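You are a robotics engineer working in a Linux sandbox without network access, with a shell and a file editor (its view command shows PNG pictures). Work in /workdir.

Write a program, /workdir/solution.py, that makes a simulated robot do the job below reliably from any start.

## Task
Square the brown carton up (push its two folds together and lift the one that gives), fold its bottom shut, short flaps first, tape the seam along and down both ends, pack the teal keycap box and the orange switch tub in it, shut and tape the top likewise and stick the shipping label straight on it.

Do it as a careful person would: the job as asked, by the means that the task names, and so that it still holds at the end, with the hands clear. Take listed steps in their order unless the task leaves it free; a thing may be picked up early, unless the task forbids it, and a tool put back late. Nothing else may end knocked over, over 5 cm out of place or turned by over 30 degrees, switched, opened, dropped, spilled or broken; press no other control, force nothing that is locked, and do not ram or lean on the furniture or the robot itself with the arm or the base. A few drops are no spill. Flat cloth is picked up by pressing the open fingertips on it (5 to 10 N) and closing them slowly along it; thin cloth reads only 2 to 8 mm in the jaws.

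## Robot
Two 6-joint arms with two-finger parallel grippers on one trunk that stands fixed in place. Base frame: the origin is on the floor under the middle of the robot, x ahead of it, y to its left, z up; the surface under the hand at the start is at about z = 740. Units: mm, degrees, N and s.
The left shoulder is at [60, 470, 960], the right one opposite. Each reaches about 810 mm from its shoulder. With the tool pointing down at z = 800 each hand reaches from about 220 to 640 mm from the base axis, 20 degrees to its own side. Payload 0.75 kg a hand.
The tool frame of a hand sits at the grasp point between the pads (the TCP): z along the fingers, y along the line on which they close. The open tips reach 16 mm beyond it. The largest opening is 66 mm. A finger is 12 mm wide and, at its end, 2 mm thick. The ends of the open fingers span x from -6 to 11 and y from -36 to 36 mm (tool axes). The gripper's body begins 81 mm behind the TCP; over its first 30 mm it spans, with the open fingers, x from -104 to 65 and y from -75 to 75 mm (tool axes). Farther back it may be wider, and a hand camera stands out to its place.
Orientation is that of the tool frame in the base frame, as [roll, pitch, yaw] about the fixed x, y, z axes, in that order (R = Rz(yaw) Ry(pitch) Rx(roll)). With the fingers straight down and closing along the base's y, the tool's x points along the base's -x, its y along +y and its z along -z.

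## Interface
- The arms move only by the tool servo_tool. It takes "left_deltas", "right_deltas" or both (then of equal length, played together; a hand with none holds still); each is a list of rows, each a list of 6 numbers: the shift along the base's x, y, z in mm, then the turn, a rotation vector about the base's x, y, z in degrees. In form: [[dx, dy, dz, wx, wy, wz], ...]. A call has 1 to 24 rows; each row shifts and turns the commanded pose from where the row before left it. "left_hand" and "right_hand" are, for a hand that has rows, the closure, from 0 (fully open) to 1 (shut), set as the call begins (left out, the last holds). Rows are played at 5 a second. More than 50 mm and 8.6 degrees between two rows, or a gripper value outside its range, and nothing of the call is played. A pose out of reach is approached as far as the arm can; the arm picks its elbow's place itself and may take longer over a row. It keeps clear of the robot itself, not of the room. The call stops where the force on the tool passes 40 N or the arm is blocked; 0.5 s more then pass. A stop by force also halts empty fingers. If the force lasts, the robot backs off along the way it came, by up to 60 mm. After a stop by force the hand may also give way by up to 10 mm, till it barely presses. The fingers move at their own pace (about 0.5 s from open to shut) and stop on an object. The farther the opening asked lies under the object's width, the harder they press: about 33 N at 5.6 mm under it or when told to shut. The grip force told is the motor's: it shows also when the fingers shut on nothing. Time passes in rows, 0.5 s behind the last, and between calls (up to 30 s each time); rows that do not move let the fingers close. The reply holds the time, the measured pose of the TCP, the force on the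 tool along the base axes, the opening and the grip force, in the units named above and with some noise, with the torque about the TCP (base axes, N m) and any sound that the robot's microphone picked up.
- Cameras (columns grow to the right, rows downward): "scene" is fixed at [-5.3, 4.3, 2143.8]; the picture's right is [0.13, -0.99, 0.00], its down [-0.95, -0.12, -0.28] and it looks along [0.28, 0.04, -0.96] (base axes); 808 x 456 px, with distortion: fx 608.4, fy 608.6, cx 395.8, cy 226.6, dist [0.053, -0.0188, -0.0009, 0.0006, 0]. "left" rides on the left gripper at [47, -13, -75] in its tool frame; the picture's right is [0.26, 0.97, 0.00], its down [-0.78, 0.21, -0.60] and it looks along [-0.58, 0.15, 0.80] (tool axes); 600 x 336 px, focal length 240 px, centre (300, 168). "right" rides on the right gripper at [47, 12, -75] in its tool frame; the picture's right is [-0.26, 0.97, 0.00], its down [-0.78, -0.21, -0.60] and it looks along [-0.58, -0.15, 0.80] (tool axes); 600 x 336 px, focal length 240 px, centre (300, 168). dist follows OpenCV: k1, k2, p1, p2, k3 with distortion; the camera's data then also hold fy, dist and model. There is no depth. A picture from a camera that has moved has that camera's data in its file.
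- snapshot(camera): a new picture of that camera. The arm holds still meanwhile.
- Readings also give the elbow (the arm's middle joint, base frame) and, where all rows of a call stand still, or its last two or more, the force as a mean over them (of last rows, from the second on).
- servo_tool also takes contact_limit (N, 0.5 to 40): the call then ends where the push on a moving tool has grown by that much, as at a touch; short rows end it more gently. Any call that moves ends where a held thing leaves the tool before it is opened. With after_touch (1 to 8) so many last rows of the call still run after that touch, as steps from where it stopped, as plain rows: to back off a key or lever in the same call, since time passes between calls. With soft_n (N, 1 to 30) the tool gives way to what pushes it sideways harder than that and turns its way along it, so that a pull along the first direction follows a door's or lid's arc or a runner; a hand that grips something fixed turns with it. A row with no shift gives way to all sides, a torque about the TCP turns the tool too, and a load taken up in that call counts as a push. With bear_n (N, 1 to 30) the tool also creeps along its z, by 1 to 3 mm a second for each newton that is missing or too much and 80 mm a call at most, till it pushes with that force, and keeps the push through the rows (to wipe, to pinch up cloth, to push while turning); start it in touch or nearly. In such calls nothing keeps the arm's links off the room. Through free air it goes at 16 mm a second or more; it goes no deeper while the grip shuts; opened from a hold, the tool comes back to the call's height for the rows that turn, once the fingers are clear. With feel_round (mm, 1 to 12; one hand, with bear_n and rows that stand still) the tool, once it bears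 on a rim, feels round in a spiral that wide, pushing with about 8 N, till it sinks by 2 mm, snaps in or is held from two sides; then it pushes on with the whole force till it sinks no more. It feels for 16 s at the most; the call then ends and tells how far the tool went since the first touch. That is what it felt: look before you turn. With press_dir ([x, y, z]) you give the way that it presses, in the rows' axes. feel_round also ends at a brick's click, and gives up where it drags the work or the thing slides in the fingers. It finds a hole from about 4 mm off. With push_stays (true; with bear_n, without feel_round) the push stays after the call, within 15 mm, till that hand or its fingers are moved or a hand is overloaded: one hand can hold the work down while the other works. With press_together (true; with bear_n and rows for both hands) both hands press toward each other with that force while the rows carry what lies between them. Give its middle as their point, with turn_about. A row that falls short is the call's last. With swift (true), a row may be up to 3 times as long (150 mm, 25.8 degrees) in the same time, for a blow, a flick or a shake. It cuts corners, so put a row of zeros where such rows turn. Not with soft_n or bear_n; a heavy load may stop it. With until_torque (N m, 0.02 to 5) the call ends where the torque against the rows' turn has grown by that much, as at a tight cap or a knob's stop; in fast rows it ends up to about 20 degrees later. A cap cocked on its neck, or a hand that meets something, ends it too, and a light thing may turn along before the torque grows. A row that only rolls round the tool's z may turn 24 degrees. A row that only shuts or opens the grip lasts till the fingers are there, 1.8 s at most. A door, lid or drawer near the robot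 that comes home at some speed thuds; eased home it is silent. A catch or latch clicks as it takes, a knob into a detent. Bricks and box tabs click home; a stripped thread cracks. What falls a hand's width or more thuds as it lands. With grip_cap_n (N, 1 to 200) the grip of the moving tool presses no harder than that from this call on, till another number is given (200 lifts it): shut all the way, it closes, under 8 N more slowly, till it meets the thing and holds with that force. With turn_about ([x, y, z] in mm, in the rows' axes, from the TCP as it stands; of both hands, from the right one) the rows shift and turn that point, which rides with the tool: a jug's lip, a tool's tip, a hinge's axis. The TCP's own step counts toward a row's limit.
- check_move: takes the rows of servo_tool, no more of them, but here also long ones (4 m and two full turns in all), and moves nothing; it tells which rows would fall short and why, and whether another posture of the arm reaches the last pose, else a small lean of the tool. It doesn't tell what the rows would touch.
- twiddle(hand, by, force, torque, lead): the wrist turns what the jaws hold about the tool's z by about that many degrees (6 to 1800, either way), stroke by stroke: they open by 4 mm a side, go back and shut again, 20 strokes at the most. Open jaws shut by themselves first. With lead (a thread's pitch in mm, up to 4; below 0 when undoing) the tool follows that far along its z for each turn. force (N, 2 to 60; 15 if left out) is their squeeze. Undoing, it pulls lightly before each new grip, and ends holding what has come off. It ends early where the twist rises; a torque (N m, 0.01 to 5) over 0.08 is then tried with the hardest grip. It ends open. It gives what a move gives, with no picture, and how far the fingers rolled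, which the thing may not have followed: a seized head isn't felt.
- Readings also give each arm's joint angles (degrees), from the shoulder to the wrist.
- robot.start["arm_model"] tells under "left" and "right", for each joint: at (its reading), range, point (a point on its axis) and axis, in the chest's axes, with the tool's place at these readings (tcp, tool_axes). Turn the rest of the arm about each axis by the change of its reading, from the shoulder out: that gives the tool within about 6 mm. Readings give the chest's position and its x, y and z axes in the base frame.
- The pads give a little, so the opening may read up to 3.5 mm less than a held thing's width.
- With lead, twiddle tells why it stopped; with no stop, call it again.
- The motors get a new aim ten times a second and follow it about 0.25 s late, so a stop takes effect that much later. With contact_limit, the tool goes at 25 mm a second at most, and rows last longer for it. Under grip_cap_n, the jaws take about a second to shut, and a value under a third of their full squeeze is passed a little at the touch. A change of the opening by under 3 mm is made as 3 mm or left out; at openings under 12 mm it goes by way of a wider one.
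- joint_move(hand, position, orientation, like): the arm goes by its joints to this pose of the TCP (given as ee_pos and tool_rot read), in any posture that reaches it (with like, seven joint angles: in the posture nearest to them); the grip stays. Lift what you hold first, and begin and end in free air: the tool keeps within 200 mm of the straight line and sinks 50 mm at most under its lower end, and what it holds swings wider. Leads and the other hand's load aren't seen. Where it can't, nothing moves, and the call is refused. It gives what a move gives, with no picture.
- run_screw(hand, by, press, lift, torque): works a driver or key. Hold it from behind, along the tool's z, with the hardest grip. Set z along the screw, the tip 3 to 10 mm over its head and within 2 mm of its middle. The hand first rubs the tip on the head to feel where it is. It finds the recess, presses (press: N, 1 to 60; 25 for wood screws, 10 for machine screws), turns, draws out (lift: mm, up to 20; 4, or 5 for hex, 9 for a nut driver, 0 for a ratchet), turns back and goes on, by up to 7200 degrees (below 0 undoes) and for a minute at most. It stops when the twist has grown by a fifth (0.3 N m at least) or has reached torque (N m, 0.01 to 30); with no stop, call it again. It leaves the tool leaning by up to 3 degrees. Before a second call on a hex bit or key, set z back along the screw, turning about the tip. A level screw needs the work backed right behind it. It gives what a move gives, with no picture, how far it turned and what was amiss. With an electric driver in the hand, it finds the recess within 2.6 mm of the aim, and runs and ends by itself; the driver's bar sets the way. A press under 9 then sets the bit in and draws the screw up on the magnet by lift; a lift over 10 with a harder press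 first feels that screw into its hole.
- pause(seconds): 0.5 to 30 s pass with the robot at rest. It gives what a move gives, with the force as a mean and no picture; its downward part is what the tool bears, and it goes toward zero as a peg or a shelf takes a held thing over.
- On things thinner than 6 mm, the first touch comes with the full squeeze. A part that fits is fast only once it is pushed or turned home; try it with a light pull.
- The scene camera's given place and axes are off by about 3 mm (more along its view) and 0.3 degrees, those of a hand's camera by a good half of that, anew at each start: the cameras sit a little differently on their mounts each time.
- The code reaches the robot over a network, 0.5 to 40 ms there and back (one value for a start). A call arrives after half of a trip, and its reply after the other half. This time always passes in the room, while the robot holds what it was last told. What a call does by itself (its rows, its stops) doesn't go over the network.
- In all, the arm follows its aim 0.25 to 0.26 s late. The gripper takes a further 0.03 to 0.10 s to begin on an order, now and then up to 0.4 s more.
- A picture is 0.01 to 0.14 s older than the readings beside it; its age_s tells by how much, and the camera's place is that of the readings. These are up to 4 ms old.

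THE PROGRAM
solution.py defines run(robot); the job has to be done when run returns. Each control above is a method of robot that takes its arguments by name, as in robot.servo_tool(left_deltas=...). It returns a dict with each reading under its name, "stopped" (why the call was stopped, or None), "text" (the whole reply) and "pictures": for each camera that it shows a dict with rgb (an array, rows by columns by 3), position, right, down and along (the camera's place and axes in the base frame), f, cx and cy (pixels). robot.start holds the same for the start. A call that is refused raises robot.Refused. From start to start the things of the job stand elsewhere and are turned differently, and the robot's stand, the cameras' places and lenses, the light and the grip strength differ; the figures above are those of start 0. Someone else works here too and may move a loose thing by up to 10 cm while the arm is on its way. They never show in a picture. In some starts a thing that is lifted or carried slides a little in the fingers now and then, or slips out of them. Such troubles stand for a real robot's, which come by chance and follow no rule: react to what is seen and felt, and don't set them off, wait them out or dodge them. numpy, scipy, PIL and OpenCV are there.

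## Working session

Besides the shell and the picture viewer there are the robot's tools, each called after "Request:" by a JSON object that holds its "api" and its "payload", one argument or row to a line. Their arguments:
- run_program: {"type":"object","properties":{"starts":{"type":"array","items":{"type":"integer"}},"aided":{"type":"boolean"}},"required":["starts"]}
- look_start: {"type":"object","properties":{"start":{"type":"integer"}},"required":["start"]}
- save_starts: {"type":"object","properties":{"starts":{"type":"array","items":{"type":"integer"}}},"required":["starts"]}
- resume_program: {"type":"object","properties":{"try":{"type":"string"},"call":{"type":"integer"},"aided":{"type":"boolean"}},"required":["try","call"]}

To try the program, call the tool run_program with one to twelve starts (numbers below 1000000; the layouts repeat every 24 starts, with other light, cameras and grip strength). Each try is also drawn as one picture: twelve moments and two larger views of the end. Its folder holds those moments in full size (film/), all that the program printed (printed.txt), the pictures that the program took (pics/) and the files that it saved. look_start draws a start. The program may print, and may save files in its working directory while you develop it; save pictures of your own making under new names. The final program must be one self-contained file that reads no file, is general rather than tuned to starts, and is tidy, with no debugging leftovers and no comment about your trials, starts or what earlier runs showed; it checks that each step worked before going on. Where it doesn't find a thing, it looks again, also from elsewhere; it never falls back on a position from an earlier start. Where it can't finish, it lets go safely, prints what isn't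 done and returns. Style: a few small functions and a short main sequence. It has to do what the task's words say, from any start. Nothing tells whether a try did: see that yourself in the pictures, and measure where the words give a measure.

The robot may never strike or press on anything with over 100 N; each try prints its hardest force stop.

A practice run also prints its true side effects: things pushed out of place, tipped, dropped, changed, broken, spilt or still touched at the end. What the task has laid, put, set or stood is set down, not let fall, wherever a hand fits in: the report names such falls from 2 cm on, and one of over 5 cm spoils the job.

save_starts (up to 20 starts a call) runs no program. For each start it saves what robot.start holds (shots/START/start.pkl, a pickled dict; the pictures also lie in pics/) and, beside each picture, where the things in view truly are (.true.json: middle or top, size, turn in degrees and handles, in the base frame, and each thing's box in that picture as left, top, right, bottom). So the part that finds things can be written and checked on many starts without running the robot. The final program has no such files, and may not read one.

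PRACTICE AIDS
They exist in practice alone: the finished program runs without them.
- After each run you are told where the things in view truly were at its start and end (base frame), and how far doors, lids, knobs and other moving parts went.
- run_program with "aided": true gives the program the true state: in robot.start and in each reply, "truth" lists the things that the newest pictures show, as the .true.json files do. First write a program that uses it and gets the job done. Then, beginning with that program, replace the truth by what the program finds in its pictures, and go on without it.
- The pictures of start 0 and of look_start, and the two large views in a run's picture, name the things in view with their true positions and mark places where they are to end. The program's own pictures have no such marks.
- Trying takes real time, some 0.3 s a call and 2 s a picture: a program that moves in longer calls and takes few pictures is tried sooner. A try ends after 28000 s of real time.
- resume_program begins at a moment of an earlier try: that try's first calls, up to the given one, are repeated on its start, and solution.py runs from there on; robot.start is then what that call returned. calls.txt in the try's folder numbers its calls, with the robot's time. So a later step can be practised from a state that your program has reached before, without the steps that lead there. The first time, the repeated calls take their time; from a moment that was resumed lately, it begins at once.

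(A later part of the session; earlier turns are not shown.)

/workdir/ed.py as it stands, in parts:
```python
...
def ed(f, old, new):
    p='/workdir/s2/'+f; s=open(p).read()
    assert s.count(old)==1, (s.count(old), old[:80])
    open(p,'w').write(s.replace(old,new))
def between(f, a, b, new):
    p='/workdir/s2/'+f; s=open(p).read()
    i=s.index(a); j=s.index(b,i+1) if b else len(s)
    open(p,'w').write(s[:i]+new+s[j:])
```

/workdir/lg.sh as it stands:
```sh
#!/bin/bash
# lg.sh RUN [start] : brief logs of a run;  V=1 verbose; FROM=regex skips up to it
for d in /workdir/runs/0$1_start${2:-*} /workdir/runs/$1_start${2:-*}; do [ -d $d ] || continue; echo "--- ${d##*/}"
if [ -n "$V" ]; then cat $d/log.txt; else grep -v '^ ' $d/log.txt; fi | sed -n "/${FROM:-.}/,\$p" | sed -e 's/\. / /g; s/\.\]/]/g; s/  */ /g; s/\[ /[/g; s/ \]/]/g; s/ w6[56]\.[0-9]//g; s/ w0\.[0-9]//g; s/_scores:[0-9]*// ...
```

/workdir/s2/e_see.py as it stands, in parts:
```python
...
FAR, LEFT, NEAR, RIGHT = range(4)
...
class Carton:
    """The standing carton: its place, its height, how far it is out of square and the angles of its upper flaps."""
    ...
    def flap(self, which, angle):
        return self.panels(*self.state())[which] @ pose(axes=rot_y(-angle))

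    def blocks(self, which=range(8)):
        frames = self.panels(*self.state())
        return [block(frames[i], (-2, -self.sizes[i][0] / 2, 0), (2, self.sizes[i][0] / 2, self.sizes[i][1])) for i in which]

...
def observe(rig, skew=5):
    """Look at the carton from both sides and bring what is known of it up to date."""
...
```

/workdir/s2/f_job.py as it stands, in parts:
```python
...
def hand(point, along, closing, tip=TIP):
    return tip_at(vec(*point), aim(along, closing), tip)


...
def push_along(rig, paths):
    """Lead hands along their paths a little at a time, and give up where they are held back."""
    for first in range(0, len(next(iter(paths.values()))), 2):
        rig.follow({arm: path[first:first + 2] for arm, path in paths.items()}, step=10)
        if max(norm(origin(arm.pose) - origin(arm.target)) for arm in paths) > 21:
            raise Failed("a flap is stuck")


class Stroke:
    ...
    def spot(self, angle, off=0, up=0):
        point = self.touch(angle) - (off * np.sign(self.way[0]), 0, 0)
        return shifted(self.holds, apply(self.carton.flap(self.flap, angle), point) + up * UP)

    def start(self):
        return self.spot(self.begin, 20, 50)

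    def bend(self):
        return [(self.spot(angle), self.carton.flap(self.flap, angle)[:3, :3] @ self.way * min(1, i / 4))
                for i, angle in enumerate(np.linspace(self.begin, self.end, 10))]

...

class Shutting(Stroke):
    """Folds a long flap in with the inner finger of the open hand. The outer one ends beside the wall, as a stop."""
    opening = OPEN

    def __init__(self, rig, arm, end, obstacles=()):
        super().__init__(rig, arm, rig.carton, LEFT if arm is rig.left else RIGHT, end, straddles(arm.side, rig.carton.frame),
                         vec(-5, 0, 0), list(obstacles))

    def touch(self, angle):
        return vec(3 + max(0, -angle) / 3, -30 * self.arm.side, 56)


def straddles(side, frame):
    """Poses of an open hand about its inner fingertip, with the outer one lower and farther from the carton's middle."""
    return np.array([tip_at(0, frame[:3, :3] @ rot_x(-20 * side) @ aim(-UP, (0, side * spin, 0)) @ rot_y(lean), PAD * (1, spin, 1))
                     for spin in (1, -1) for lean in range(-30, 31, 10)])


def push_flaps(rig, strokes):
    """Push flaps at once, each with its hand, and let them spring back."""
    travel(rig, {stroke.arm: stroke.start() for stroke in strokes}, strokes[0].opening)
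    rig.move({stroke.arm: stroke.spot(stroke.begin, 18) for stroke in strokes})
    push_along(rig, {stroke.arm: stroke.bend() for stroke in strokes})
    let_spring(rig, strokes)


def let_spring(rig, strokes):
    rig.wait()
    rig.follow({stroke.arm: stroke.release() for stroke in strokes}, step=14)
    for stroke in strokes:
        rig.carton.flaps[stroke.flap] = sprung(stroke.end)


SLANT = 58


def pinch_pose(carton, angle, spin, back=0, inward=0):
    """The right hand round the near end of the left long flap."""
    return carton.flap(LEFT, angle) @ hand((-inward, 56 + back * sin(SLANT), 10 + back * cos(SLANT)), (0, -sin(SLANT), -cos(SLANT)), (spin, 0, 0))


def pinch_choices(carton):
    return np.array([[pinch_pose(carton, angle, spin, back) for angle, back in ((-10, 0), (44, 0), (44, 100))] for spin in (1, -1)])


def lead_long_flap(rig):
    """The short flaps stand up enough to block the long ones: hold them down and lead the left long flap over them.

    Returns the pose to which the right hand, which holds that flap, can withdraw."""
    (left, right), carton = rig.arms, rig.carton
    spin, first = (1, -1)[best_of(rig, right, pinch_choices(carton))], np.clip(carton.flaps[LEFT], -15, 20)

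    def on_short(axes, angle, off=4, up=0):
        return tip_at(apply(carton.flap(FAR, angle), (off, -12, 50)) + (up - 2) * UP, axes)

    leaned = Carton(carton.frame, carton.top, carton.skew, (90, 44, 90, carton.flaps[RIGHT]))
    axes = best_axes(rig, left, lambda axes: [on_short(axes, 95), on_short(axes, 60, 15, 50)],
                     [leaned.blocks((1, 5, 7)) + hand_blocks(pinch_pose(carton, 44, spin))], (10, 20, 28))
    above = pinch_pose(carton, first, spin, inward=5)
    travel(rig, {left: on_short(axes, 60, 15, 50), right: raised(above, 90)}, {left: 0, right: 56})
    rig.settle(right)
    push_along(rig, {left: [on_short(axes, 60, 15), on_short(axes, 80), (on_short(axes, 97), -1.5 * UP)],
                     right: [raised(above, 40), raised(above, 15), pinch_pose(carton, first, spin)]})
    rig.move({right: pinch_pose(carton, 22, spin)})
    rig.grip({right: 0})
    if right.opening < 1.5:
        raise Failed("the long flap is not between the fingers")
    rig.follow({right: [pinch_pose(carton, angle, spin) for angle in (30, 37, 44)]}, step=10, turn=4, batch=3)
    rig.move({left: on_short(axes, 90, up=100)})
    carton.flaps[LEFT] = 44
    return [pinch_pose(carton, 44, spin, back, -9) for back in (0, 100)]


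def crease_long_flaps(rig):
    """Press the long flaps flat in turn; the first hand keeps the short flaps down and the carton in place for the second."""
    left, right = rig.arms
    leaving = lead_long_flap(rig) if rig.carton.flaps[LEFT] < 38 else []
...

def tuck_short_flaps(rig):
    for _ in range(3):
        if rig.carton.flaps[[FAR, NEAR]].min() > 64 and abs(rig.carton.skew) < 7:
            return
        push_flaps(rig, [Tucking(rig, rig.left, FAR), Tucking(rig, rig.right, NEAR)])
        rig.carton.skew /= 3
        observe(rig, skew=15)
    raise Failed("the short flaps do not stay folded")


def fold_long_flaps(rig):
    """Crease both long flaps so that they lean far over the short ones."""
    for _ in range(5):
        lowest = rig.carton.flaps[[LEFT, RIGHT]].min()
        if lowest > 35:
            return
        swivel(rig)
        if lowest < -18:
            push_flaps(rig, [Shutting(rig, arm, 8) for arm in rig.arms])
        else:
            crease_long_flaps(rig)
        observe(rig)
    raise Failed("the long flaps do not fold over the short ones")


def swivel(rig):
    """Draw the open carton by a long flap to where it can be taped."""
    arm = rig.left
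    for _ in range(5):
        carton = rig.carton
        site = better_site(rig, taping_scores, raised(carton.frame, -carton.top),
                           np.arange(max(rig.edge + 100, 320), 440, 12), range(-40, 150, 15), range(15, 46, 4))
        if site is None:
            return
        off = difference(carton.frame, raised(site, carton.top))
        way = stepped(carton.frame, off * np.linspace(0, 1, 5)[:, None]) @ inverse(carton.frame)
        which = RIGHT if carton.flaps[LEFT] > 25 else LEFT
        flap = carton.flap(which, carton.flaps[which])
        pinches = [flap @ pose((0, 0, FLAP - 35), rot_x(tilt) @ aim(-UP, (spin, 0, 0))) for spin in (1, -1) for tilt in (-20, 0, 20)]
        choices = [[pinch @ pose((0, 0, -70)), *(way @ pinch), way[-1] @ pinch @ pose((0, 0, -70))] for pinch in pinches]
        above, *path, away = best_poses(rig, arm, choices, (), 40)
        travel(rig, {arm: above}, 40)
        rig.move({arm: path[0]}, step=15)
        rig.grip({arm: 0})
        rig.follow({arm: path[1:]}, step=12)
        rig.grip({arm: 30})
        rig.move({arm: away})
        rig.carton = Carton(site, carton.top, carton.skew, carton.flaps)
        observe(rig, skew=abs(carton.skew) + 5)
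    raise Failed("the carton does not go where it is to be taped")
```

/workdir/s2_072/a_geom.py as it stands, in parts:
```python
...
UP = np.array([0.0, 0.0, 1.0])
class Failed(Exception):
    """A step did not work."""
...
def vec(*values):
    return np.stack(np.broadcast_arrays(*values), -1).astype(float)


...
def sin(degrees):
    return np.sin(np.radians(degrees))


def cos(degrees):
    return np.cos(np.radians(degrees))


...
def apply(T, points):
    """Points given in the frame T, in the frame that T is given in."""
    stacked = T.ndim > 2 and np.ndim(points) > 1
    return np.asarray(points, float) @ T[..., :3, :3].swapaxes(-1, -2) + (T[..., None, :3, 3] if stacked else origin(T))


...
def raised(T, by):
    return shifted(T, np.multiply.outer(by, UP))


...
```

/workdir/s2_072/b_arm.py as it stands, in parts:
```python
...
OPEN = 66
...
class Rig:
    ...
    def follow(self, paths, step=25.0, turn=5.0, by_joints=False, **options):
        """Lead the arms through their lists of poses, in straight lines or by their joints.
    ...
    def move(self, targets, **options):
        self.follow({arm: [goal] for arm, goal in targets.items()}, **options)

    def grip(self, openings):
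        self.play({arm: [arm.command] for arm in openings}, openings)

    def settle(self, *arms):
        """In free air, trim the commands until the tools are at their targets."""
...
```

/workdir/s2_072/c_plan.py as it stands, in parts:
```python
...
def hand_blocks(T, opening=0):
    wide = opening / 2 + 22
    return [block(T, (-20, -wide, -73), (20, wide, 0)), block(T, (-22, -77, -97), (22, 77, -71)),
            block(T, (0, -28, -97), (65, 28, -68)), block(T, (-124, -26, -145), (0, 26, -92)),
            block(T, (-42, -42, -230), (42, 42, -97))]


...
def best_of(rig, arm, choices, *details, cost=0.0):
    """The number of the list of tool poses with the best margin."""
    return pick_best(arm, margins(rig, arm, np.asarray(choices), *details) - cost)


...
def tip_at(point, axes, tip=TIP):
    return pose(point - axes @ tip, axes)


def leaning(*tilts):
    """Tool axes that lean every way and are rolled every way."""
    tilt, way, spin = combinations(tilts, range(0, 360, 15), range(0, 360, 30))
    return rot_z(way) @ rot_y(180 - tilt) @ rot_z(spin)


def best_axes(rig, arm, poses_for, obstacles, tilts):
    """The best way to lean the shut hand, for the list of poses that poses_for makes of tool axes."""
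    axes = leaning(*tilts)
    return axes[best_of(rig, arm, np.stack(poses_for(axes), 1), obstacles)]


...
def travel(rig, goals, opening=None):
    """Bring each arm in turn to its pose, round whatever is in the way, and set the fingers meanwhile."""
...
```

```bash
cd /workdir; cat ed.py; python3 - <<'EOF'
from ed import *
between('f_job.py', 'SLANT = 58', 'def tuck_short_flaps(rig):', '''def pinch_pose(carton, angle, spin, back=0, inward=0):
    """The right hand round the near end of the right long flap."""
    return carton.flap(RIGHT, angle) @ hand((-inward, -56 - back * sin(50), 10 + back * cos(50)), (0, sin(50), -cos(50)), (spin, 0, 0))


def pinch_choices(carton):
    return np.array([[pinch_pose(carton, angle, spin, back) for angle, back in ((-10, 0), (44, 0), (44, 100))] for spin in (1, -1)])


def lead_long_flap(rig, spin):
    """The short flaps stand up enough to block the long ones: hold them down and lead the right long flap over them."""
    (left, right), carton = rig.arms, rig.carton
    first = np.clip(carton.flaps[RIGHT], -15, 20)

    def on_short(axes, angle, off=4, up=0):
        return tip_at(apply(carton.flap(FAR, angle), (off, 8, 50)) + (up - 2) * UP, axes)

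    leaned = Carton(carton.frame, carton.top, carton.skew, (90, carton.flaps[LEFT], 90, 44))
    axes = best_axes(rig, left, lambda axes: [on_short(axes, 95), on_short(axes, 60, 15, 50)],
                     [leaned.blocks((1, 5, 7)) + hand_blocks(pinch_pose(carton, 44, spin))], (10, 20, 28))
    above = pinch_pose(carton, first, spin, inward=5)
    travel(rig, {left: on_short(axes, 60, 15, 50), right: raised(above, 90)}, {left: 0, right: 56})
    rig.settle(right)
    push_along(rig, {left: [on_short(axes, 60, 15), on_short(axes, 80), (on_short(axes, 97), -1.5 * UP)],
                     right: [raised(above, 40), raised(above, 15), pinch_pose(carton, first, spin)]})
    rig.move({right: pinch_pose(carton, 22, spin)})
    rig.grip({right: 0})
    if right.opening < 1.5:
        raise Failed("the long flap is not between the fingers")
    rig.follow({right: [pinch_pose(carton, angle, spin) for angle in (30, 37, 44)]}, step=10, turn=4, batch=3)
    rig.move({left: on_short(axes, 90, up=100)})
    carton.flaps[RIGHT] = 44


def start_long_flaps(rig):
    """Lead the right long flap over the short ones, take it over with the left hand and crease it."""
    (left, right), carton = rig.arms, rig.carton
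    spin = (1, -1)[best_of(rig, right, pinch_choices(carton))]
    lead_long_flap(rig, spin)
    stroke = Crossing(rig, left)
    travel(rig, {left: stroke.start()})
    rig.follow({left: [stroke.spot(44, 18), stroke.spot(44)]}, step=8)
    rig.move({right: pinch_pose(carton, 44, spin, inward=-9)}, step=3, grips={right: 38})
    rig.move({right: pinch_pose(carton, 44, spin, 100, -9)}, step=12)
    push_along(rig, {left: stroke.bend()})
    let_spring(rig, [stroke])
    carton.flaps[[FAR, NEAR]] = 85


def crease_long_flaps(rig):
    """Press the long flaps flat in turn; the first hand keeps the short flaps down and the carton in place for the second."""
    strokes = sorted((Shutting(rig, arm, 97) for arm in rig.arms), key=lambda stroke: -stroke.begin)
    for stroke in strokes:
        travel(rig, {stroke.arm: stroke.start()}, OPEN)
        rig.move({stroke.arm: stroke.spot(stroke.begin, 18)})
        push_along(rig, {stroke.arm: stroke.bend()})
    let_spring(rig, strokes)
    rig.carton.flaps[[FAR, NEAR]] = 88


''')
between('f_job.py', 'def fold_long_flaps(rig):', 'def swivel(rig):', '''def fold_long_flaps(rig):
    """Crease both long flaps so that they lean far over the short ones."""
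    for _ in range(6):
        angles = rig.carton.flaps[[LEFT, RIGHT]]
        if angles.min() > 35:
            return
        swivel(rig)
        if angles.min() < -18:
            push_flaps(rig, [Shutting(rig, arm, 8) for arm in rig.arms])
        elif angles.max() < 33:
            start_long_flaps(rig)
        else:
            crease_long_flaps(rig)
        observe(rig)
    raise Failed("the long flaps do not fold over the short ones")


''')
ed('f_job.py', '''class Shutting(Stroke):''', '''class Crossing(Stroke):
    """Takes the leaning right long flap over from the right hand and presses it flat."""

    def __init__(self, rig, arm):
        super().__init__(rig, arm, rig.carton, RIGHT, 97, tip_at(0, leaning(10, 20, 28)), vec(-5, 0, 0),
                         rig.carton.blocks(range(6)) + hand_blocks(rig.right.pose, 38))

    def touch(self, angle):
        return vec(4, 35, 58)


class Shutting(Stroke):''')
ed('f_job.py', '''    def __init__(self, rig, arm, end, obstacles=()):
        super().__init__(rig, arm, rig.carton, LEFT if arm is rig.left else RIGHT, end, straddles(arm.side, rig.carton.frame),
                         vec(-5, 0, 0), list(obstacles))''', '''    def __init__(self, rig, arm, end):
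        super().__init__(rig, arm, rig.carton, LEFT if arm is rig.left else RIGHT, end, straddles(arm.side, rig.carton.frame),
                         vec(-5, 0, 0), [])''')
EOF
./mk.sh; cat dry.py; cat s2/z_dev.py
```

```text
# ed(file, old, new): replace exactly once in s2/
def ed(f, old, new):
    p='/workdir/s2/'+f; s=open(p).read()
    assert s.count(old)==1, (s.count(old), old[:80])
    open(p,'w').write(s.replace(old,new))
def between(f, a, b, new):
    p='/workdir/s2/'+f; s=open(p).read()
    i=s.index(a); j=s.index(b,i+1) if b else len(s)
    open(p,'w').write(s[:i]+new+s[j:])
# dry run of the job on a kinematic stand-in: dry.py [-v] starts...
import sys,os,pickle,glob,types,time,traceback
src=''.join(open(f).read() for f in sorted(glob.glob('/workdir/s2/[a-z]_*.py'))); exec(compile(src,'solution.py','exec'))
V='-v' in sys.argv; SAG=SAG*0; PLAY=PLAY*0; PLAY_BY_LOAD=PLAY_BY_LOAD*0
def log(*a):
    s=' '.join(map(str,a))
    if V or not s.startswith((' ','fold miss','gain','cut')): print('   ',s)
class Fake:
    Refused=ZeroDivisionError
    def __init__(s): s.start=pickle.load(open('/workdir/shots/0/start.pkl','rb')); s.worst={}
    def reply(s):
        r=dict(stopped=None,text='heard: rip snap\n')
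        for a in s.rig.arms:
            T=s.T[a.name]; r[a.name+'_ee_pos']=origin(T); r[a.name+'_tool_rot']=Rotation.from_matrix(T[:3,:3]).as_euler('xyz',True); r[a.name+'_grip_width']=max(s.o[a.name],2.4)
            r[a.name+'_joint angles']=[0]*5+[a.aim[4],0]
        return r
    def pause(s,**k): return s.reply()
    def joint_move(s,hand,position,orientation,like): s.T[hand]=pose(position,Rotation.from_euler('xyz',orientation,True).as_matrix()); r=s.reply(); r[hand+'_joint angles'][5]=like[5]; return r
    def servo_tool(s,**k):
        D.calls+=1; P={}
        for a in s.rig.arms:
            s.o[a.name]=OPEN*(1-k[a.name+'_hand']) if a.name+'_hand' in k else s.o[a.name]; P[a]=[]
            for row in k.get(a.name+'_deltas',[]): s.T[a.name]=stepped(s.T[a.name],np.array(row)); P[a].append(s.T[a.name])
        r=s.reply()
        for a in s.rig.arms: a.read(r)
        for a,Ts in P.items():
            if not Ts: continue
            q=a.joints(np.array(Ts)); sp=np.r_[hand_spheres(a,s.o[a.name])[16:],a.held]
            sets={'furn%d'%i:[b] for i,b in enumerate(s.rig.furniture)}; sets.update({n:[block(T,*b) for b in THINGS[n].boxes] for n,T in s.rig.places.items()})
            sets['arm']=arm_blocks(s.rig.other(a))
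            for n,B in sets.items():
                g=gaps(a,q[-1:] if n=='arm' else q,sp,B).min()
                if g<3 and not (n=='furn0' and len(a.held)): key=(where2(),a.name[0],n); s.worst[key]=min(s.worst.get(key,99),round(g))
            if room(q).min()<2: s.worst[(where2(),a.name[0],'room')]=round(room(q).min())
        return r
def where2():
    f=inspect.currentframe().f_back.f_back
    while f.f_code.co_name in SKIP: f=f.f_back
    return f.f_code.co_name
def note(*a): pass
def stage(*a,**k): pass
tape_note=find_note=check_grip=note
def carton_note(rig,c,q): return c,q
gun_note=note
def fit(*a): return np.zeros(3),1
def fit_gun(*a): return GUN_GRASP,1
def View(*a): return None
def find(rig,views,name,*a,**k): return rig.places[name]
def _fitted(self,*a): return self,1
Carton.fitted=_fitted
def dry(s):
    fake=Fake(); rig=fake.rig=Rig(fake); fs=sorted(glob.glob('/workdir/lay/%d.pkl'%s)); rig.__dict__.update(pickle.load(open(fs[-1],'rb')))
    rig.furniture=rig.furniture[:4]+[block(pose(shoulder(arm.side)), (-55, -55, -130), (55, 55, 45)) for arm in rig.arms]
    fake.T={a.name:forward(a.side,PARKED[a.name]) for a in rig.arms}; fake.o={a.name:66 for a in rig.arms}
    for a in rig.arms: a.aim=PARKED[a.name]; a.read(fake.reply()); a.command=a.reading
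    D.calls=0; t=time.time(); print('start',s,'edge',rig.edge)
    for step in STEPS[1:LAST]:
        try: step(rig)
        except Failed as e: trouble_note(step,e); break
    print('    calls',D.calls,'cpu',round(time.time()-t),' '.join('%s/%s/%s:%d'%(*k,v) for k,v in fake.worst.items()))
    return rig
if __name__=='__main__':
    LAST=int(os.environ.get('LAST',99))
    for s in sys.argv[1:]:
        if s!='-v': dry(int(s))

import pickle, os, glob, inspect, time, traceback
np.set_printoptions(suppress=True, linewidth=250, precision=1)
START = int(os.getcwd().split('start')[-1]) if 'start' in os.getcwd() else -1
class D: last = {}; said = (); calls = 0; truth = None; known = {}; t = 0; pics = []; gauge = np.eye(4); pairs = []; extra = {}; rows = []
def log(*a):
    with open('log.txt', 'a') as f: print(*a, file=f)
SKIP = ('let_spring', 'pick_best', 'site_scores', 'better_site', 'vantage', 'approach', 'ask', 'play', 'follow', 'move', 'grip', 'wait', 'settle', 'travel', 'best_of', 'best_poses', 'best_axes', 'views_from', 'persist', '__init__', 'lead', 'plan', 'jump', 'g', 'push_along')
def where():
    f = inspect.currentframe().f_back.f_back
    while f.f_code.co_name in SKIP or f.f_code.co_name.startswith('<'): f = f.f_back
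    return '%s:%d' % (f.f_code.co_name, f.f_lineno)
def tstate():
    T = {t['name']: t for t in D.truth or []}
    return ' '.join(''.join(w[0] for w in n.split()[2:]) + '=%d' % t['now'] for n, t in sorted(T.items()) if 'now' in t and abs(t['now']) > 3)
def note(rig, r, args):
    arms = [a for a in rig.arms if a.name + '_deltas' in args or args.get('hand') == a.name]
    s = ' #%d %s ' % (D.calls, where())
    for a in arms: s += '%s%s e%s F%s w%.1f ' % (a.name[0], np.int32(origin(a.pose)), np.int32(np.rint(difference(a.target, a.pose)[:3])), np.int32(r[a.name + '_ft_force']), a.opening)
    for t in D.truth or []:
        if rig.left.weight and t['name'] == 'blue tape gun': s += 'slip%s ' % np.int32(np.rint(true_slip(rig, t)[0]))
    for t in D.truth or []:
        n = t['name']
        if 'centre' in t and n.split()[-1] in ('box', 'tub', 'gun', 'carton', 'feeder', 'wall'):
            if n in D.last and norm(np.subtract(t['centre'], D.last[n][0])) > 30 and abs(t['centre'][2] - D.last[n][0][2]) < 3 and not any(len(a.held) for a in rig.arms if norm(origin(a.pose) - t['centre']) < 120) and where().split(':')[0] not in ('slide_flat', 'swivel', 'stand_up', 'take_between', 'push_folds') and n not in D.said:
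                log('MOVED', n, D.last[n], t['centre'], '#%d' % D.calls, where(), [np.int32(origin(a.pose) - D.last[n][0]) for a in rig.arms]) if D.calls - D.last[n][1] < 4 and (not n.endswith('wall') or n.split()[-2] == 'back') else 0
            D.last[n] = t['centre'], D.calls
    extra = [l for l in r['text'].split('\n') if not l.startswith(('left', 'right', 'chest', 't:', 'truth', 'stops so far', 'stopped in row'))]
    log(s, ('STOP ' + r['stopped'][:120]) if r['stopped'] else '', extra or '', tstate())
def keep(rig, v):
    D.pics.append(dict(cam=v.name, rgb=cv2.imencode('.jpg', v.rgb, [cv2.IMWRITE_JPEG_QUALITY, 97, cv2.IMWRITE_JPEG_SAMPLING_FACTOR, cv2.IMWRITE_JPEG_SAMPLING_FACTOR_444])[1], pose=v.pose, focal=v.focal, centre=v.centre, dist=v.dist, where=where(),
        q={a.name: a.q + a.offsets for a in rig.arms}, opening={a.name: a.opening for a in rig.arms}, truth=D.truth, call=D.calls, gauge=D.gauge, carton=rig.carton and (rig.carton.top, rig.carton.state()), view=v if len(D.pics) < 19 else None))
    log(' #%d PIC %d %s' % (D.calls, len(D.pics) - 1, v.name))
def plan_note(arm, scores): log(' ' * int(scores.max() > 3) + 'plan', where(), arm.name[0], round(scores.max()))
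def route_note(arm, way, margin):
    if margin < 0 or len(way) > 1: log(' ' * int(margin >= 0) + 'route', where(), arm.name[0], len(way), round(margin))
def site_note(rig, sites, score, cost, needs, but):
    i = score.argmax(); log('site', where(), origin(sites[i])[:2], round(yaw_of(sites[i])), 'margins', [round(margins(rig, a, sites[i] @ c, but=but, **d).max()) for a, c, d in needs], 'score', round(score[i]), 'here', round(score[0]))
def trouble_note(step, trouble): log('TROUBLE', step.__name__, str(trouble)[:95], '#%d' % D.calls, [(f.name, f.lineno) for f in traceback.extract_tb(trouble.__traceback__) if f.name not in SKIP][-2:])
def true_place(T, name):
    if name == FLAT: t = T['brown carton inside']; return level(*t['top'][:2], t['yaw']) @ pose((75, 40, 0))
    t = T[{KEYCAPS: 'teal keycap box', TUB: 'orange switch tub', GUN: 'blue tape gun', LABEL: 'shipping label'}[name]]
    return level(*t['centre'][:2], t['yaw'] + 90 * (name == LABEL))
def find_note(rig, name, match, guess, found, quality):
    s = 'find %s m%.2f q%.2f %s %d' % (name, match, quality, np.int32(origin(found)[:2]), yaw_of(found))
    try:
        T = true_place(D.known, name); E = inverse(D.gauge @ T) @ found
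        s += ' err %s %.1f' % (origin(E)[:2], 0 if name == TUB else wrap(yaw_of(E), 180 if name == KEYCAPS else 360))
        if len(D.pairs) < 5:
            D.pairs.append((origin(T), origin(found)))
            if len(D.pairs) == 5:
                a, b = np.array(D.pairs).transpose(1, 0, 2)
                p = least_squares(lambda p: (apply(level(*p, 0), a) - b).ravel(), [0, 0, 0], loss='soft_l1', f_scale=2); D.gauge = level(*p.x, 0); s += ' gauge %s res %s' % (p.x, norm(p.fun.reshape(-1, 3)))
    except KeyError: pass
    log(s)
def true_state(K, guess, gauge):
    """x, y, yaw, skew, flaps of the standing carton; None if it does not stand"""
    c = {}
    for n, t in K.items():
        w = n.split()
        if n == 'brown carton':
            if abs(t['tilt'] - 90) > 12 or abs(t['foot_top_z'][1] - t['foot_top_z'][0] - 95) > 20: return None
            c['front'] = t['centre']
        elif n.endswith('wall'): c[w[2]] = t['centre']
        elif n.endswith('flap'): c.setdefault(w[2], t['pivot'])
    if len(c) < 3: return None
    c = {n: apply(gauge, p)[:2] for n, p in c.items()}
    for a, b, e, f in (('left', 'right', 'front', 'back'), ('right', 'left', 'front', 'back'), ('front', 'back', 'left', 'right'), ('back', 'front', 'left', 'right')):
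        if a not in c: c[a] = c[e] + c[f] - c[b]
    yaw = guess + wrap(bearing(*(c['left'] - c['right'])) - guess, 180); mid = sum(c.values()) / 4
    skew = -wrap(bearing(*(c['front'] - c['back'])) - yaw - 90, 180); frame = level(*mid, yaw); flaps = np.full(4, np.nan)
    for n, t in K.items():
        if n.endswith('flap') and t['pivot'][2] > 825:
            p = apply(inverse(frame), apply(gauge, t['pivot'])); flaps[round(bearing(p[0] / 107, p[1] / 77) / 90) % 4] = t['now']
    return np.r_[mid, yaw, skew, flaps]
TRUTH = False
def carton_note(rig, c, quality):
    s = 'carton #%d P%d q%.2f %s' % (D.calls, len(D.pics) - 3, quality, np.int32(np.rint(c.state())))
    t = true_state({t['name']: t for p in D.pics[-3:] for t in p['truth'] or []}, yaw_of(rig.carton.frame), D.gauge)
    D.pics[-1]['fit'] = c.state(), quality, t
    log(s, '' if t is None else 'true %s' % np.round(t))
    if isinstance(c, LyingCarton):
        K = {t['name']: t for p in D.pics[-3:] for t in p['truth'] or []}
        if 'brown carton back wall' in K: log('lying err', (apply(c.panels(*c.state())[RIGHT], (0, 0, -47)) - apply(D.gauge, K['brown carton back wall']['centre'])).round(), K['brown carton back wall']['now'] - 90)
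    if t is None or not TRUTH: return c, quality
    t = np.where(np.isnan(t), c.state(), t)
    return Carton(level(*t[:3]), c.top, t[3], t[4:]), 1
def true_slip(rig, t):
    c, h = apply(D.gauge, [t['centre'], t['handles'][0]]); T = rig.left.pose
    G = lambda p: shifted(GUN_GRASP, (p[1], 0, p[2])) @ pose((0, 0, 0), rot_y(p[0]))
    r = least_squares(lambda p: np.r_[(apply(T @ inverse(G(p)), [(0, 0, 29), (-93, -17, 29)]) - [c, h]).ravel(), p[1] * .1, p[2] * .1], [0, 0, 0])
    return r.x, G(r.x)
def gun_note(rig, grasp, quality):
    s = 'gun q%.2f %s' % (quality, difference(GUN_GRASP, grasp))
    if 'blue tape gun' in D.known: x, G = true_slip(rig, D.known['blue tape gun']); s += ' true %s roller err %s' % (x, apply(G @ inverse(grasp), ROLLER) - ROLLER)
    log(s)
def tape_note(rig, grasp, want):
    T = inverse(rig.carton.frame) @ rig.left.pose @ inverse(grasp); log(' roller', want, apply(T, ROLLER).round(), round(bearing(-T[2, 0], -T[0, 0])))
class Counting:
    def __init__(s, robot): s._r = robot; s.start = robot.start; s.Refused = robot.Refused; D.truth = robot.start.get('truth'); D.known = {t['name']: t for t in D.truth or []}
    def __getattr__(s, name):
        def g(**kw):
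            D.calls += 1; r = getattr(s._r, name)(**kw); D.truth = r.get('truth', D.truth); D.t = r.get('t', D.t)
            D.known.update({t['name']: t for t in r.get('truth', [])})
            return r
        return g
def stage(rig, name, **extra):
    rig.wait(); log('== STAGE', name, 'call', D.calls, 't', round(D.t), 'cpu', round(time.process_time()))
    r = {k: v for k, v in rig.__dict__.items() if k not in ('robot', 'left', 'right', 'arms', 'carton')}
    pickle.dump(dict(name=name, step=D.step, call=D.calls, rig=r, arms=[a.__dict__ for a in rig.arms], carton=rig.carton and (rig.carton.top, rig.carton.state()), kind=type(rig.carton).__name__, known=D.known, gauge=D.gauge, extra=extra), open('state_%.2f.pkl' % D.t, 'wb'))
def restore(rig, d):
    rig.__dict__.update(d['rig'])
    for a, v in zip(rig.arms, d['arms']): a.__dict__.update(v)
    if d['carton']: top, p = d['carton']; rig.carton = globals()[d.get('kind', 'Carton')](level(*p[:3]), top, p[3], p[4:])
    D.known, D.gauge, D.calls, D.extra, D.pairs, D.step = d['known'], d['gauge'], d['call'], d['extra'], [0] * 5, d['step']
def run(robot):
    robot = Counting(robot); D.step = -1
    if robot.start['t'] > 0:
        robot.start = {**robot.start, 'pictures': pickle.load(open('/workdir/shots/0/start.pkl', 'rb'))['pictures']}
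    rig = Rig(robot)
    if robot.start['t'] > 0:
        f = min(sorted(glob.glob('/workdir/runs/*_start%d/state_*.pkl' % START))[::-1], key=lambda f: round(abs(float(f[:-4].split('_')[-1]) - robot.start['t']), 1))
        log('resumed', f, robot.start['t']); restore(rig, pickle.load(open(f, 'rb')))
    try:
        if 'experiment' in globals(): experiment(rig)
        else:
            for D.step in range(D.step + 1, LAST):
                persist(rig, STEPS[D.step]); stage(rig, STEPS[D.step].__name__)
    except Failed as e: trouble_note(run, e); View(rig); View(rig, rig.left); View(rig, rig.right)
    except Exception: log('CRASH', traceback.format_exc())
    finally:
        for p in D.pics:
            v = p.pop('view'); p['pose'] = v.pose if v else p['pose']
        pickle.dump(dict(pics=D.pics), open('dump.pkl', 'wb'))
LAST = len(STEPS)
```

```bash
cd /workdir; python3 dry.py 0 2 4 2>&1 | cut -c1-220; ./lg.sh 75 | grep '^---\|^==' | tr '\n' ' ' | sed 's/---/\n/g; s/ t [0-9]* cpu [0-9]*//g; s/call //g'
```

```text
start 0 edge 198.0
    site squaring_scores:1222 [363.  85.] -100 margins [9, 18, 11, 11] score -1 here -1008
    slide clearance 31.0 6 7 [393 160 -68] [ 363   85 -100]
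    site squaring_scores:1222 [363.  85.] -100 margins [9, 18, 11, 11] score -1 here -1
    site taping_scores:1662 [356.  35.] 31 margins [5, 8, 20, 17, 1, 20] score -2 here -1009
    site taping_scores:1662 [356.  35.] 31 margins [5, 8, 20, 17, 1, 20] score -2 here -2
    plan start_long_flaps:1544 r 2
    site taping_scores:1662 [356.  35.] 31 margins [5, 8, 20, 17, 1, 20] score -2 here -2
    seam [0. 0. 0.] 1 height 0
    site turning_site:1864 [360.  30.] 0 margins [14, 14] score 0 here -15
    site taping_scores:1662 [356.  35.] 31 margins [5, 8, 20, 17, 1, 20] score -2 here -1004
    site taping_scores:1662 [356.  35.] 31 margins [5, 8, 20, 17, 1, 20] score -2 here -2
    site taping_scores:1662 [356.  35.] 31 margins [5, 8, 20, 17, 1, 20] score -2 here -2
    site taping_scores:1662 [356.  35.] 31 margins [5, 8, 20, 17, 1, 20] score -2 here -2
    plan start_long_flaps:1546 l -6
    site taping_scores:1662 [356.  35.] 31 margins [5, 8, 20, 17, 1, 20] score -2 here -2
    seam [0. 0. 0.] 1 height 0
    feeder [0. 0. 0.] 8 8
    calls 428 cpu 15 wedge_open/l/tape gun:3
start 2 edge 294.0
    site squaring_scores:1222 [399.  70.] -100 margins [16, 18, 11, 11] score -2 here -1021
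    slide clearance 23.0 14 20 [ 519  265 -173] [ 459  190 -165] [ 399  115 -124]
    site squaring_scores:1222 [399.  70.] -100 margins [16, 18, 11, 11] score -2 here -1020
    slide clearance 23.0 10 14 [ 474  205 -173] [ 414  130 -132]
    site squaring_scores:1222 [399.  70.] -100 margins [16, 18, 11, 11] score -2 here -2
    site taping_scores:1662 [394.  20.] 27 margins [14, 10, 20, 17, 2, 20] score -1 here -1009
    site taping_scores:1662 [394.  20.] 27 margins [14, 10, 20, 17, 2, 20] score -1 here -1
    plan start_long_flaps:1544 r 3
    site taping_scores:1662 [394.  20.] 27 margins [14, 10, 20, 17, 2, 20] score -1 here -1
    seam [0. 0. 0.] 1 height 0
    site turning_site:1864 [394.  10.] 0 margins [14, 14] score 0 here -3
    site taping_scores:1662 [394.  20.] 27 margins [14, 10, 20, 17, 2, 20] score -1 here -1004
    site taping_scores:1662 [394.  20.] 27 margins [14, 10, 20, 17, 2, 20] score -1 here -1
    site taping_scores:1662 [394.  20.] 27 margins [14, 10, 20, 17, 2, 20] score -1 here -1
    site taping_scores:1662 [394.  20.] 27 margins [14, 10, 20, 17, 2, 20] score -1 here -1
    plan start_long_flaps:1546 l 1
    site taping_scores:1662 [394.  20.] 27 margins [14, 10, 20, 17, 2, 20] score -1 here -1
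    seam [0. 0. 0.] 1 height 0
    feeder [0. 0. 0.] 8 8
    calls 425 cpu 11 
start 4 edge 306.0
    site squaring_scores:1222 [411.  70.] -100 margins [16, 4, 11, 11] score -2 here -1013
    slide clearance 36.0 11 15 [501 220 -54] [456 145 -62] [ 411   70 -100]
    site squaring_scores:1222 [411.  70.] -100 margins [16, 4, 11, 11] score -2 here -1012
    slide clearance 36.0 7 10 [471 160 -54] [411  85 -92]
    site squaring_scores:1222 [411.  70.] -100 margins [16, 4, 11, 11] score -2 here -1004
    slide clearance 55.0 3 3 [426 100 -84]
    site squaring_scores:1222 [411.  70.] -100 margins [16, 4, 11, 11] score -2 here -2
    site taping_scores:1662 [406.   5.] 23 margins [16, 16, 20, 16, 11, 20] score -1 here -1009
    site taping_scores:1662 [406.   5.] 23 margins [16, 16, 20, 16, 11, 20] score -1 here -1
    plan start_long_flaps:1546 l 0
    site taping_scores:1662 [406.   5.] 23 margins [16, 16, 20, 16, 11, 20] score -1 here -1
    seam [0. 0. 0.] 1 height 0
    site turning_site:1864 [406.  10.] 0 margins [14, 14] score 0 here -2
    site taping_scores:1662 [406.   5.] 23 margins [16, 16, 20, 16, 11, 20] score -1 here -1004
    site taping_scores:1662 [406.   5.] 23 margins [16, 16, 20, 16, 11, 20] score -1 here -1
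    site taping_scores:1662 [406.   5.] 23 margins [16, 16, 20, 16, 11, 20] score -1 here -1
    site taping_scores:1662 [406.   5.] 23 margins [16, 16, 20, 16, 11, 20] score -1 here -1
    plan start_long_flaps:1546 l 1
    site taping_scores:1662 [406.   5.] 23 margins [16, 16, 20, 16, 11, 20] score -1 here -1
    site taping_scores:1662 [406.   5.] 23 margins [16, 16, 20, 16, 11, 20] score -1 here -1
    seam [0. 0. 0.] 1 height 0
    feeder [ 0. 30.  0.] 4 1
    feeder [0. 0. 0.] 8 8
    calls 437 cpu 11 

 075_start0 == survey 69 == clear_table 128 == square_up 185 == stand_up 202 == fold_flaps 256 == tape_seam 339 == turn_over 370 == fill 445 
 075_start2 == survey 69 == clear_table 112 == square_up 193 == stand_up 209 == fold_flaps 265 == tape_seam 351 == turn_over 369 == fill 441 
 075_start3 == survey 69 == clear_table 115 == square_up 195 == stand_up 212 == fold_flaps 268 == tape_seam 350 == turn_over 368 == fill 445 
 075_start4 == survey 69 == clear_table 111 == square_up 197 == stand_up 213 
 075_start5 == survey 69 == clear_table 113 == square_up 183 == stand_up 199 
 075_start6 == survey 69 == clear_table 109 == square_up 184 == stand_up 201 
```

Request:
{"api": "resume_program", "payload": {
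  "try": "075_start0",
  "call": 445,
  "aided": true
}}

```text
start 0: the program ran to its end; ended at 1151 s after 243 calls; force stops 0; side effects: none; picture: runs/076_start0/film.png
truly, at the start (base frame, mm): teal keycap box middle [318.0, -242.0, 756.0], turned 125.0 degrees; brown carton inside top [330.0, 211.0, 818.0], turned -69.0 degrees; orange switch tub middle [425.0, -81.0, 771.0], turned -147.0 degrees; shipping label middle [541.0, -128.0, 815.0], turned -92.0 degrees; brown carton left wall middle [357.0, 254.0, 748.0], turned to 2.0 degrees (shut 90.0, open 0.0); brown carton back bottom flap middle [342.0, 56.0, 751.0], turned to 0.0 degrees (shut 90.0, open 0.0); brown carton left bottom flap middle [282.0, 225.0, 748.0], turned to 0.0 degrees (shut 90.0, open 0.0); brown carton left top flap middle [431.0, 282.0, 748.0], turned to 0.0 degrees (shut 90.0, open 0.0); brown carton front bottom flap middle [289.0, 196.0, 742.0], turned to 0.0 degrees (shut 90.0, open 0.0); brown carton front top flap middle [446.0, 255.0, 742.0], turned to 0.0 degrees (shut 90.0, open 0.0); brown carton back wall middle [420.0, 85.0, 751.0], turned to 178.0 degrees (shut 90.0, open 0.0); brown carton back top flap middle [499.0, 115.0, 751.0], turned to 0.0 degrees (shut 90.0, open 0.0); label feeder middle [574.0, -129.0, 777.0], turned -92.0 degrees; blue tape gun middle [443.0, 502.0, 769.0], turned 17.0 degrees; carton leaflet middle [741.0, 226.0, 873.0], turned -94.0 degrees
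truly, at the end (base frame, mm): brown carton middle [319.0, 101.0, 787.0], turned 29.0 degrees; shipping label middle [356.0, 32.0, 836.0], turned -61.0 degrees; sticker roll middle [316.0, -500.0, 752.0], turned 90.0 degrees; blue tape gun middle [451.0, 507.0, 769.0], turned 16.0 degrees; teal t-shirt middle [500.0, -755.0, 742.0], its own corners (two of the hem, then the upper outer ends) [[231.0, -586.0, 742.0], [250.0, -950.0, 743.0], [641.0, -1022.0, 743.0], [612.0, -474.0, 743.0]], the middle of its top edge [724.0, -743.0, 742.0], 100% lying open; brown carton front top flap middle [337.0, 68.0, 834.0], turned to 89.2 degrees (shut 90.0, open 0.0); brown carton right top flap middle [419.0, 67.0, 829.0], turned to 89.7 degrees (shut 90.0, open 0.0)
truly, parts that move: brown carton left wall turns from 90 (shut) to 0 (open) degrees: 2 at the start, 2 to 92.7 on the way, 87.4 at the end; brown carton back bottom flap turns from 90 (shut) to 0 (open) degrees: 0 at the start, -1.5 to 90.3 on the way, 89.9 at the end; brown carton left bottom flap turns from 90 (shut) to 0 (open) degrees: 0 at the start, 0 to 131.9 on the way, 89.7 at the end; brown carton left top flap turns from 90 (shut) to 0 (open) degrees: 0 at the start, 0 to 130 on the way, 89.7 at the end; brown carton front bottom flap turns from 90 (shut) to 0 (open) degrees: 0 at the start, -5.6 to 90.3 on the way, 89.9 at the end; brown carton front top flap turns from 90 (shut) to 0 (open) degrees: 0 at the start, -78.3 to 90.3 on the way, 89.2 at the end; brown carton back wall turns from 90 (shut) to 0 (open) degrees: 178 at the start, 87.3 to 178 on the way, 92.6 at the end; brown carton back top flap turns from 90 (shut) to 0 (open) degrees: 0 at the start, -79.9 to 90.3 on the way, 89.3 at the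 end
a flap is stuck: trying again
```

```bash
cd /workdir; ./lg.sh 76; ls runs/076_start0 runs/076_start0/film
```

```text
--- 076_start0
resumed /workdir/runs/075_start0/state_743.30.pkl 743.3
TROUBLE fold_flaps a flap is stuck #450 [('tuck_short_flaps', 1571), ('push_flaps', 1496)]
carton #458 P0 q0.28 [391 8 35 -3 10 -41 22 -39] true [389 9 36 -2 9 -40 23 -41]
carton #474 P3 q0.34 [390 0 31 -3 92 -40 72 -39] true [390 1 32 -2 92 -40 70 -41]
site taping [356 35] 31 [5, 8, 20, 17, 1, 20] score -2 here -1000
carton #486 P6 q0.33 [357 34 31 -3 92 -39 72 -39] true [358 35 31 -2 91 -40 70 -41]
site taping [356 35] 31 [5, 8, 20, 17, 1, 20] score -2 here -3
carton #502 P9 q0.33 [360 29 28 -2 69 -13 74 1] true [359 31 28 -2 66 -13 70 -1]
site taping [356 35] 31 [5, 8, 20, 17, 1, 20] score -2 here -4
plan start_long_flaps:1546 l -9
carton #531 P12 q0.28 [355 34 29 -2 85 -13 86 46] true [355 34 29 -2 89 -13 84 46]
site taping [355.2 33.6] 29 [4, 14, 20, 17, 10, 20] score -2 here -2
carton #553 P15 q0.30 [357 36 29 -6 91 50 87 53] true [357 36 29 -2 89 47 89 53]
== fold_flaps call 554 t 915 cpu 28
find tape gun m0.48 q0.34 [443 507] 16 err [1.1 0.6] -0.6
gun q0.42 [-2 1.6 -6.3 1 -0.7 0.6] true [-0.9 0.4 -0.8] roller err [2.3 -3.3 1.1]
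seam [0 -0.8 -1] 0.3 height -5
cut: 
carton #634 P25 q0.22 [358 36 29 0 87 91 85 91] true [356 36 29 -3 90 89 90 90]
== tape_seam call 635 t 1083 cpu 55
feeder [0 0 0] 8 8
== clear_feeder call 636 t 1084 cpu 55
find label m0.79 q0.47 [538 -125] -1 err [-0.3 -0.4] -0.0
== stick_label call 685 t 1145 cpu 56
== park call 688 t 1151 cpu 56
runs/076_start0:
calls.txt
dump.pkl
film
film.png
log.txt
pics
printed.txt
solution.py
state_1083.00.pkl
state_1084.20.pkl
state_1145.30.pkl
state_1150.80.pkl
state_915.10.pkl

runs/076_start0/film:
00_0s.png
01_38s.png
02_114s.png
03_163s.png
04_257s.png
05_367s.png
06_565s.png
07_761s.png
08_872s.png
09_924s.png
10_1060s.png
11_1151s.png
```

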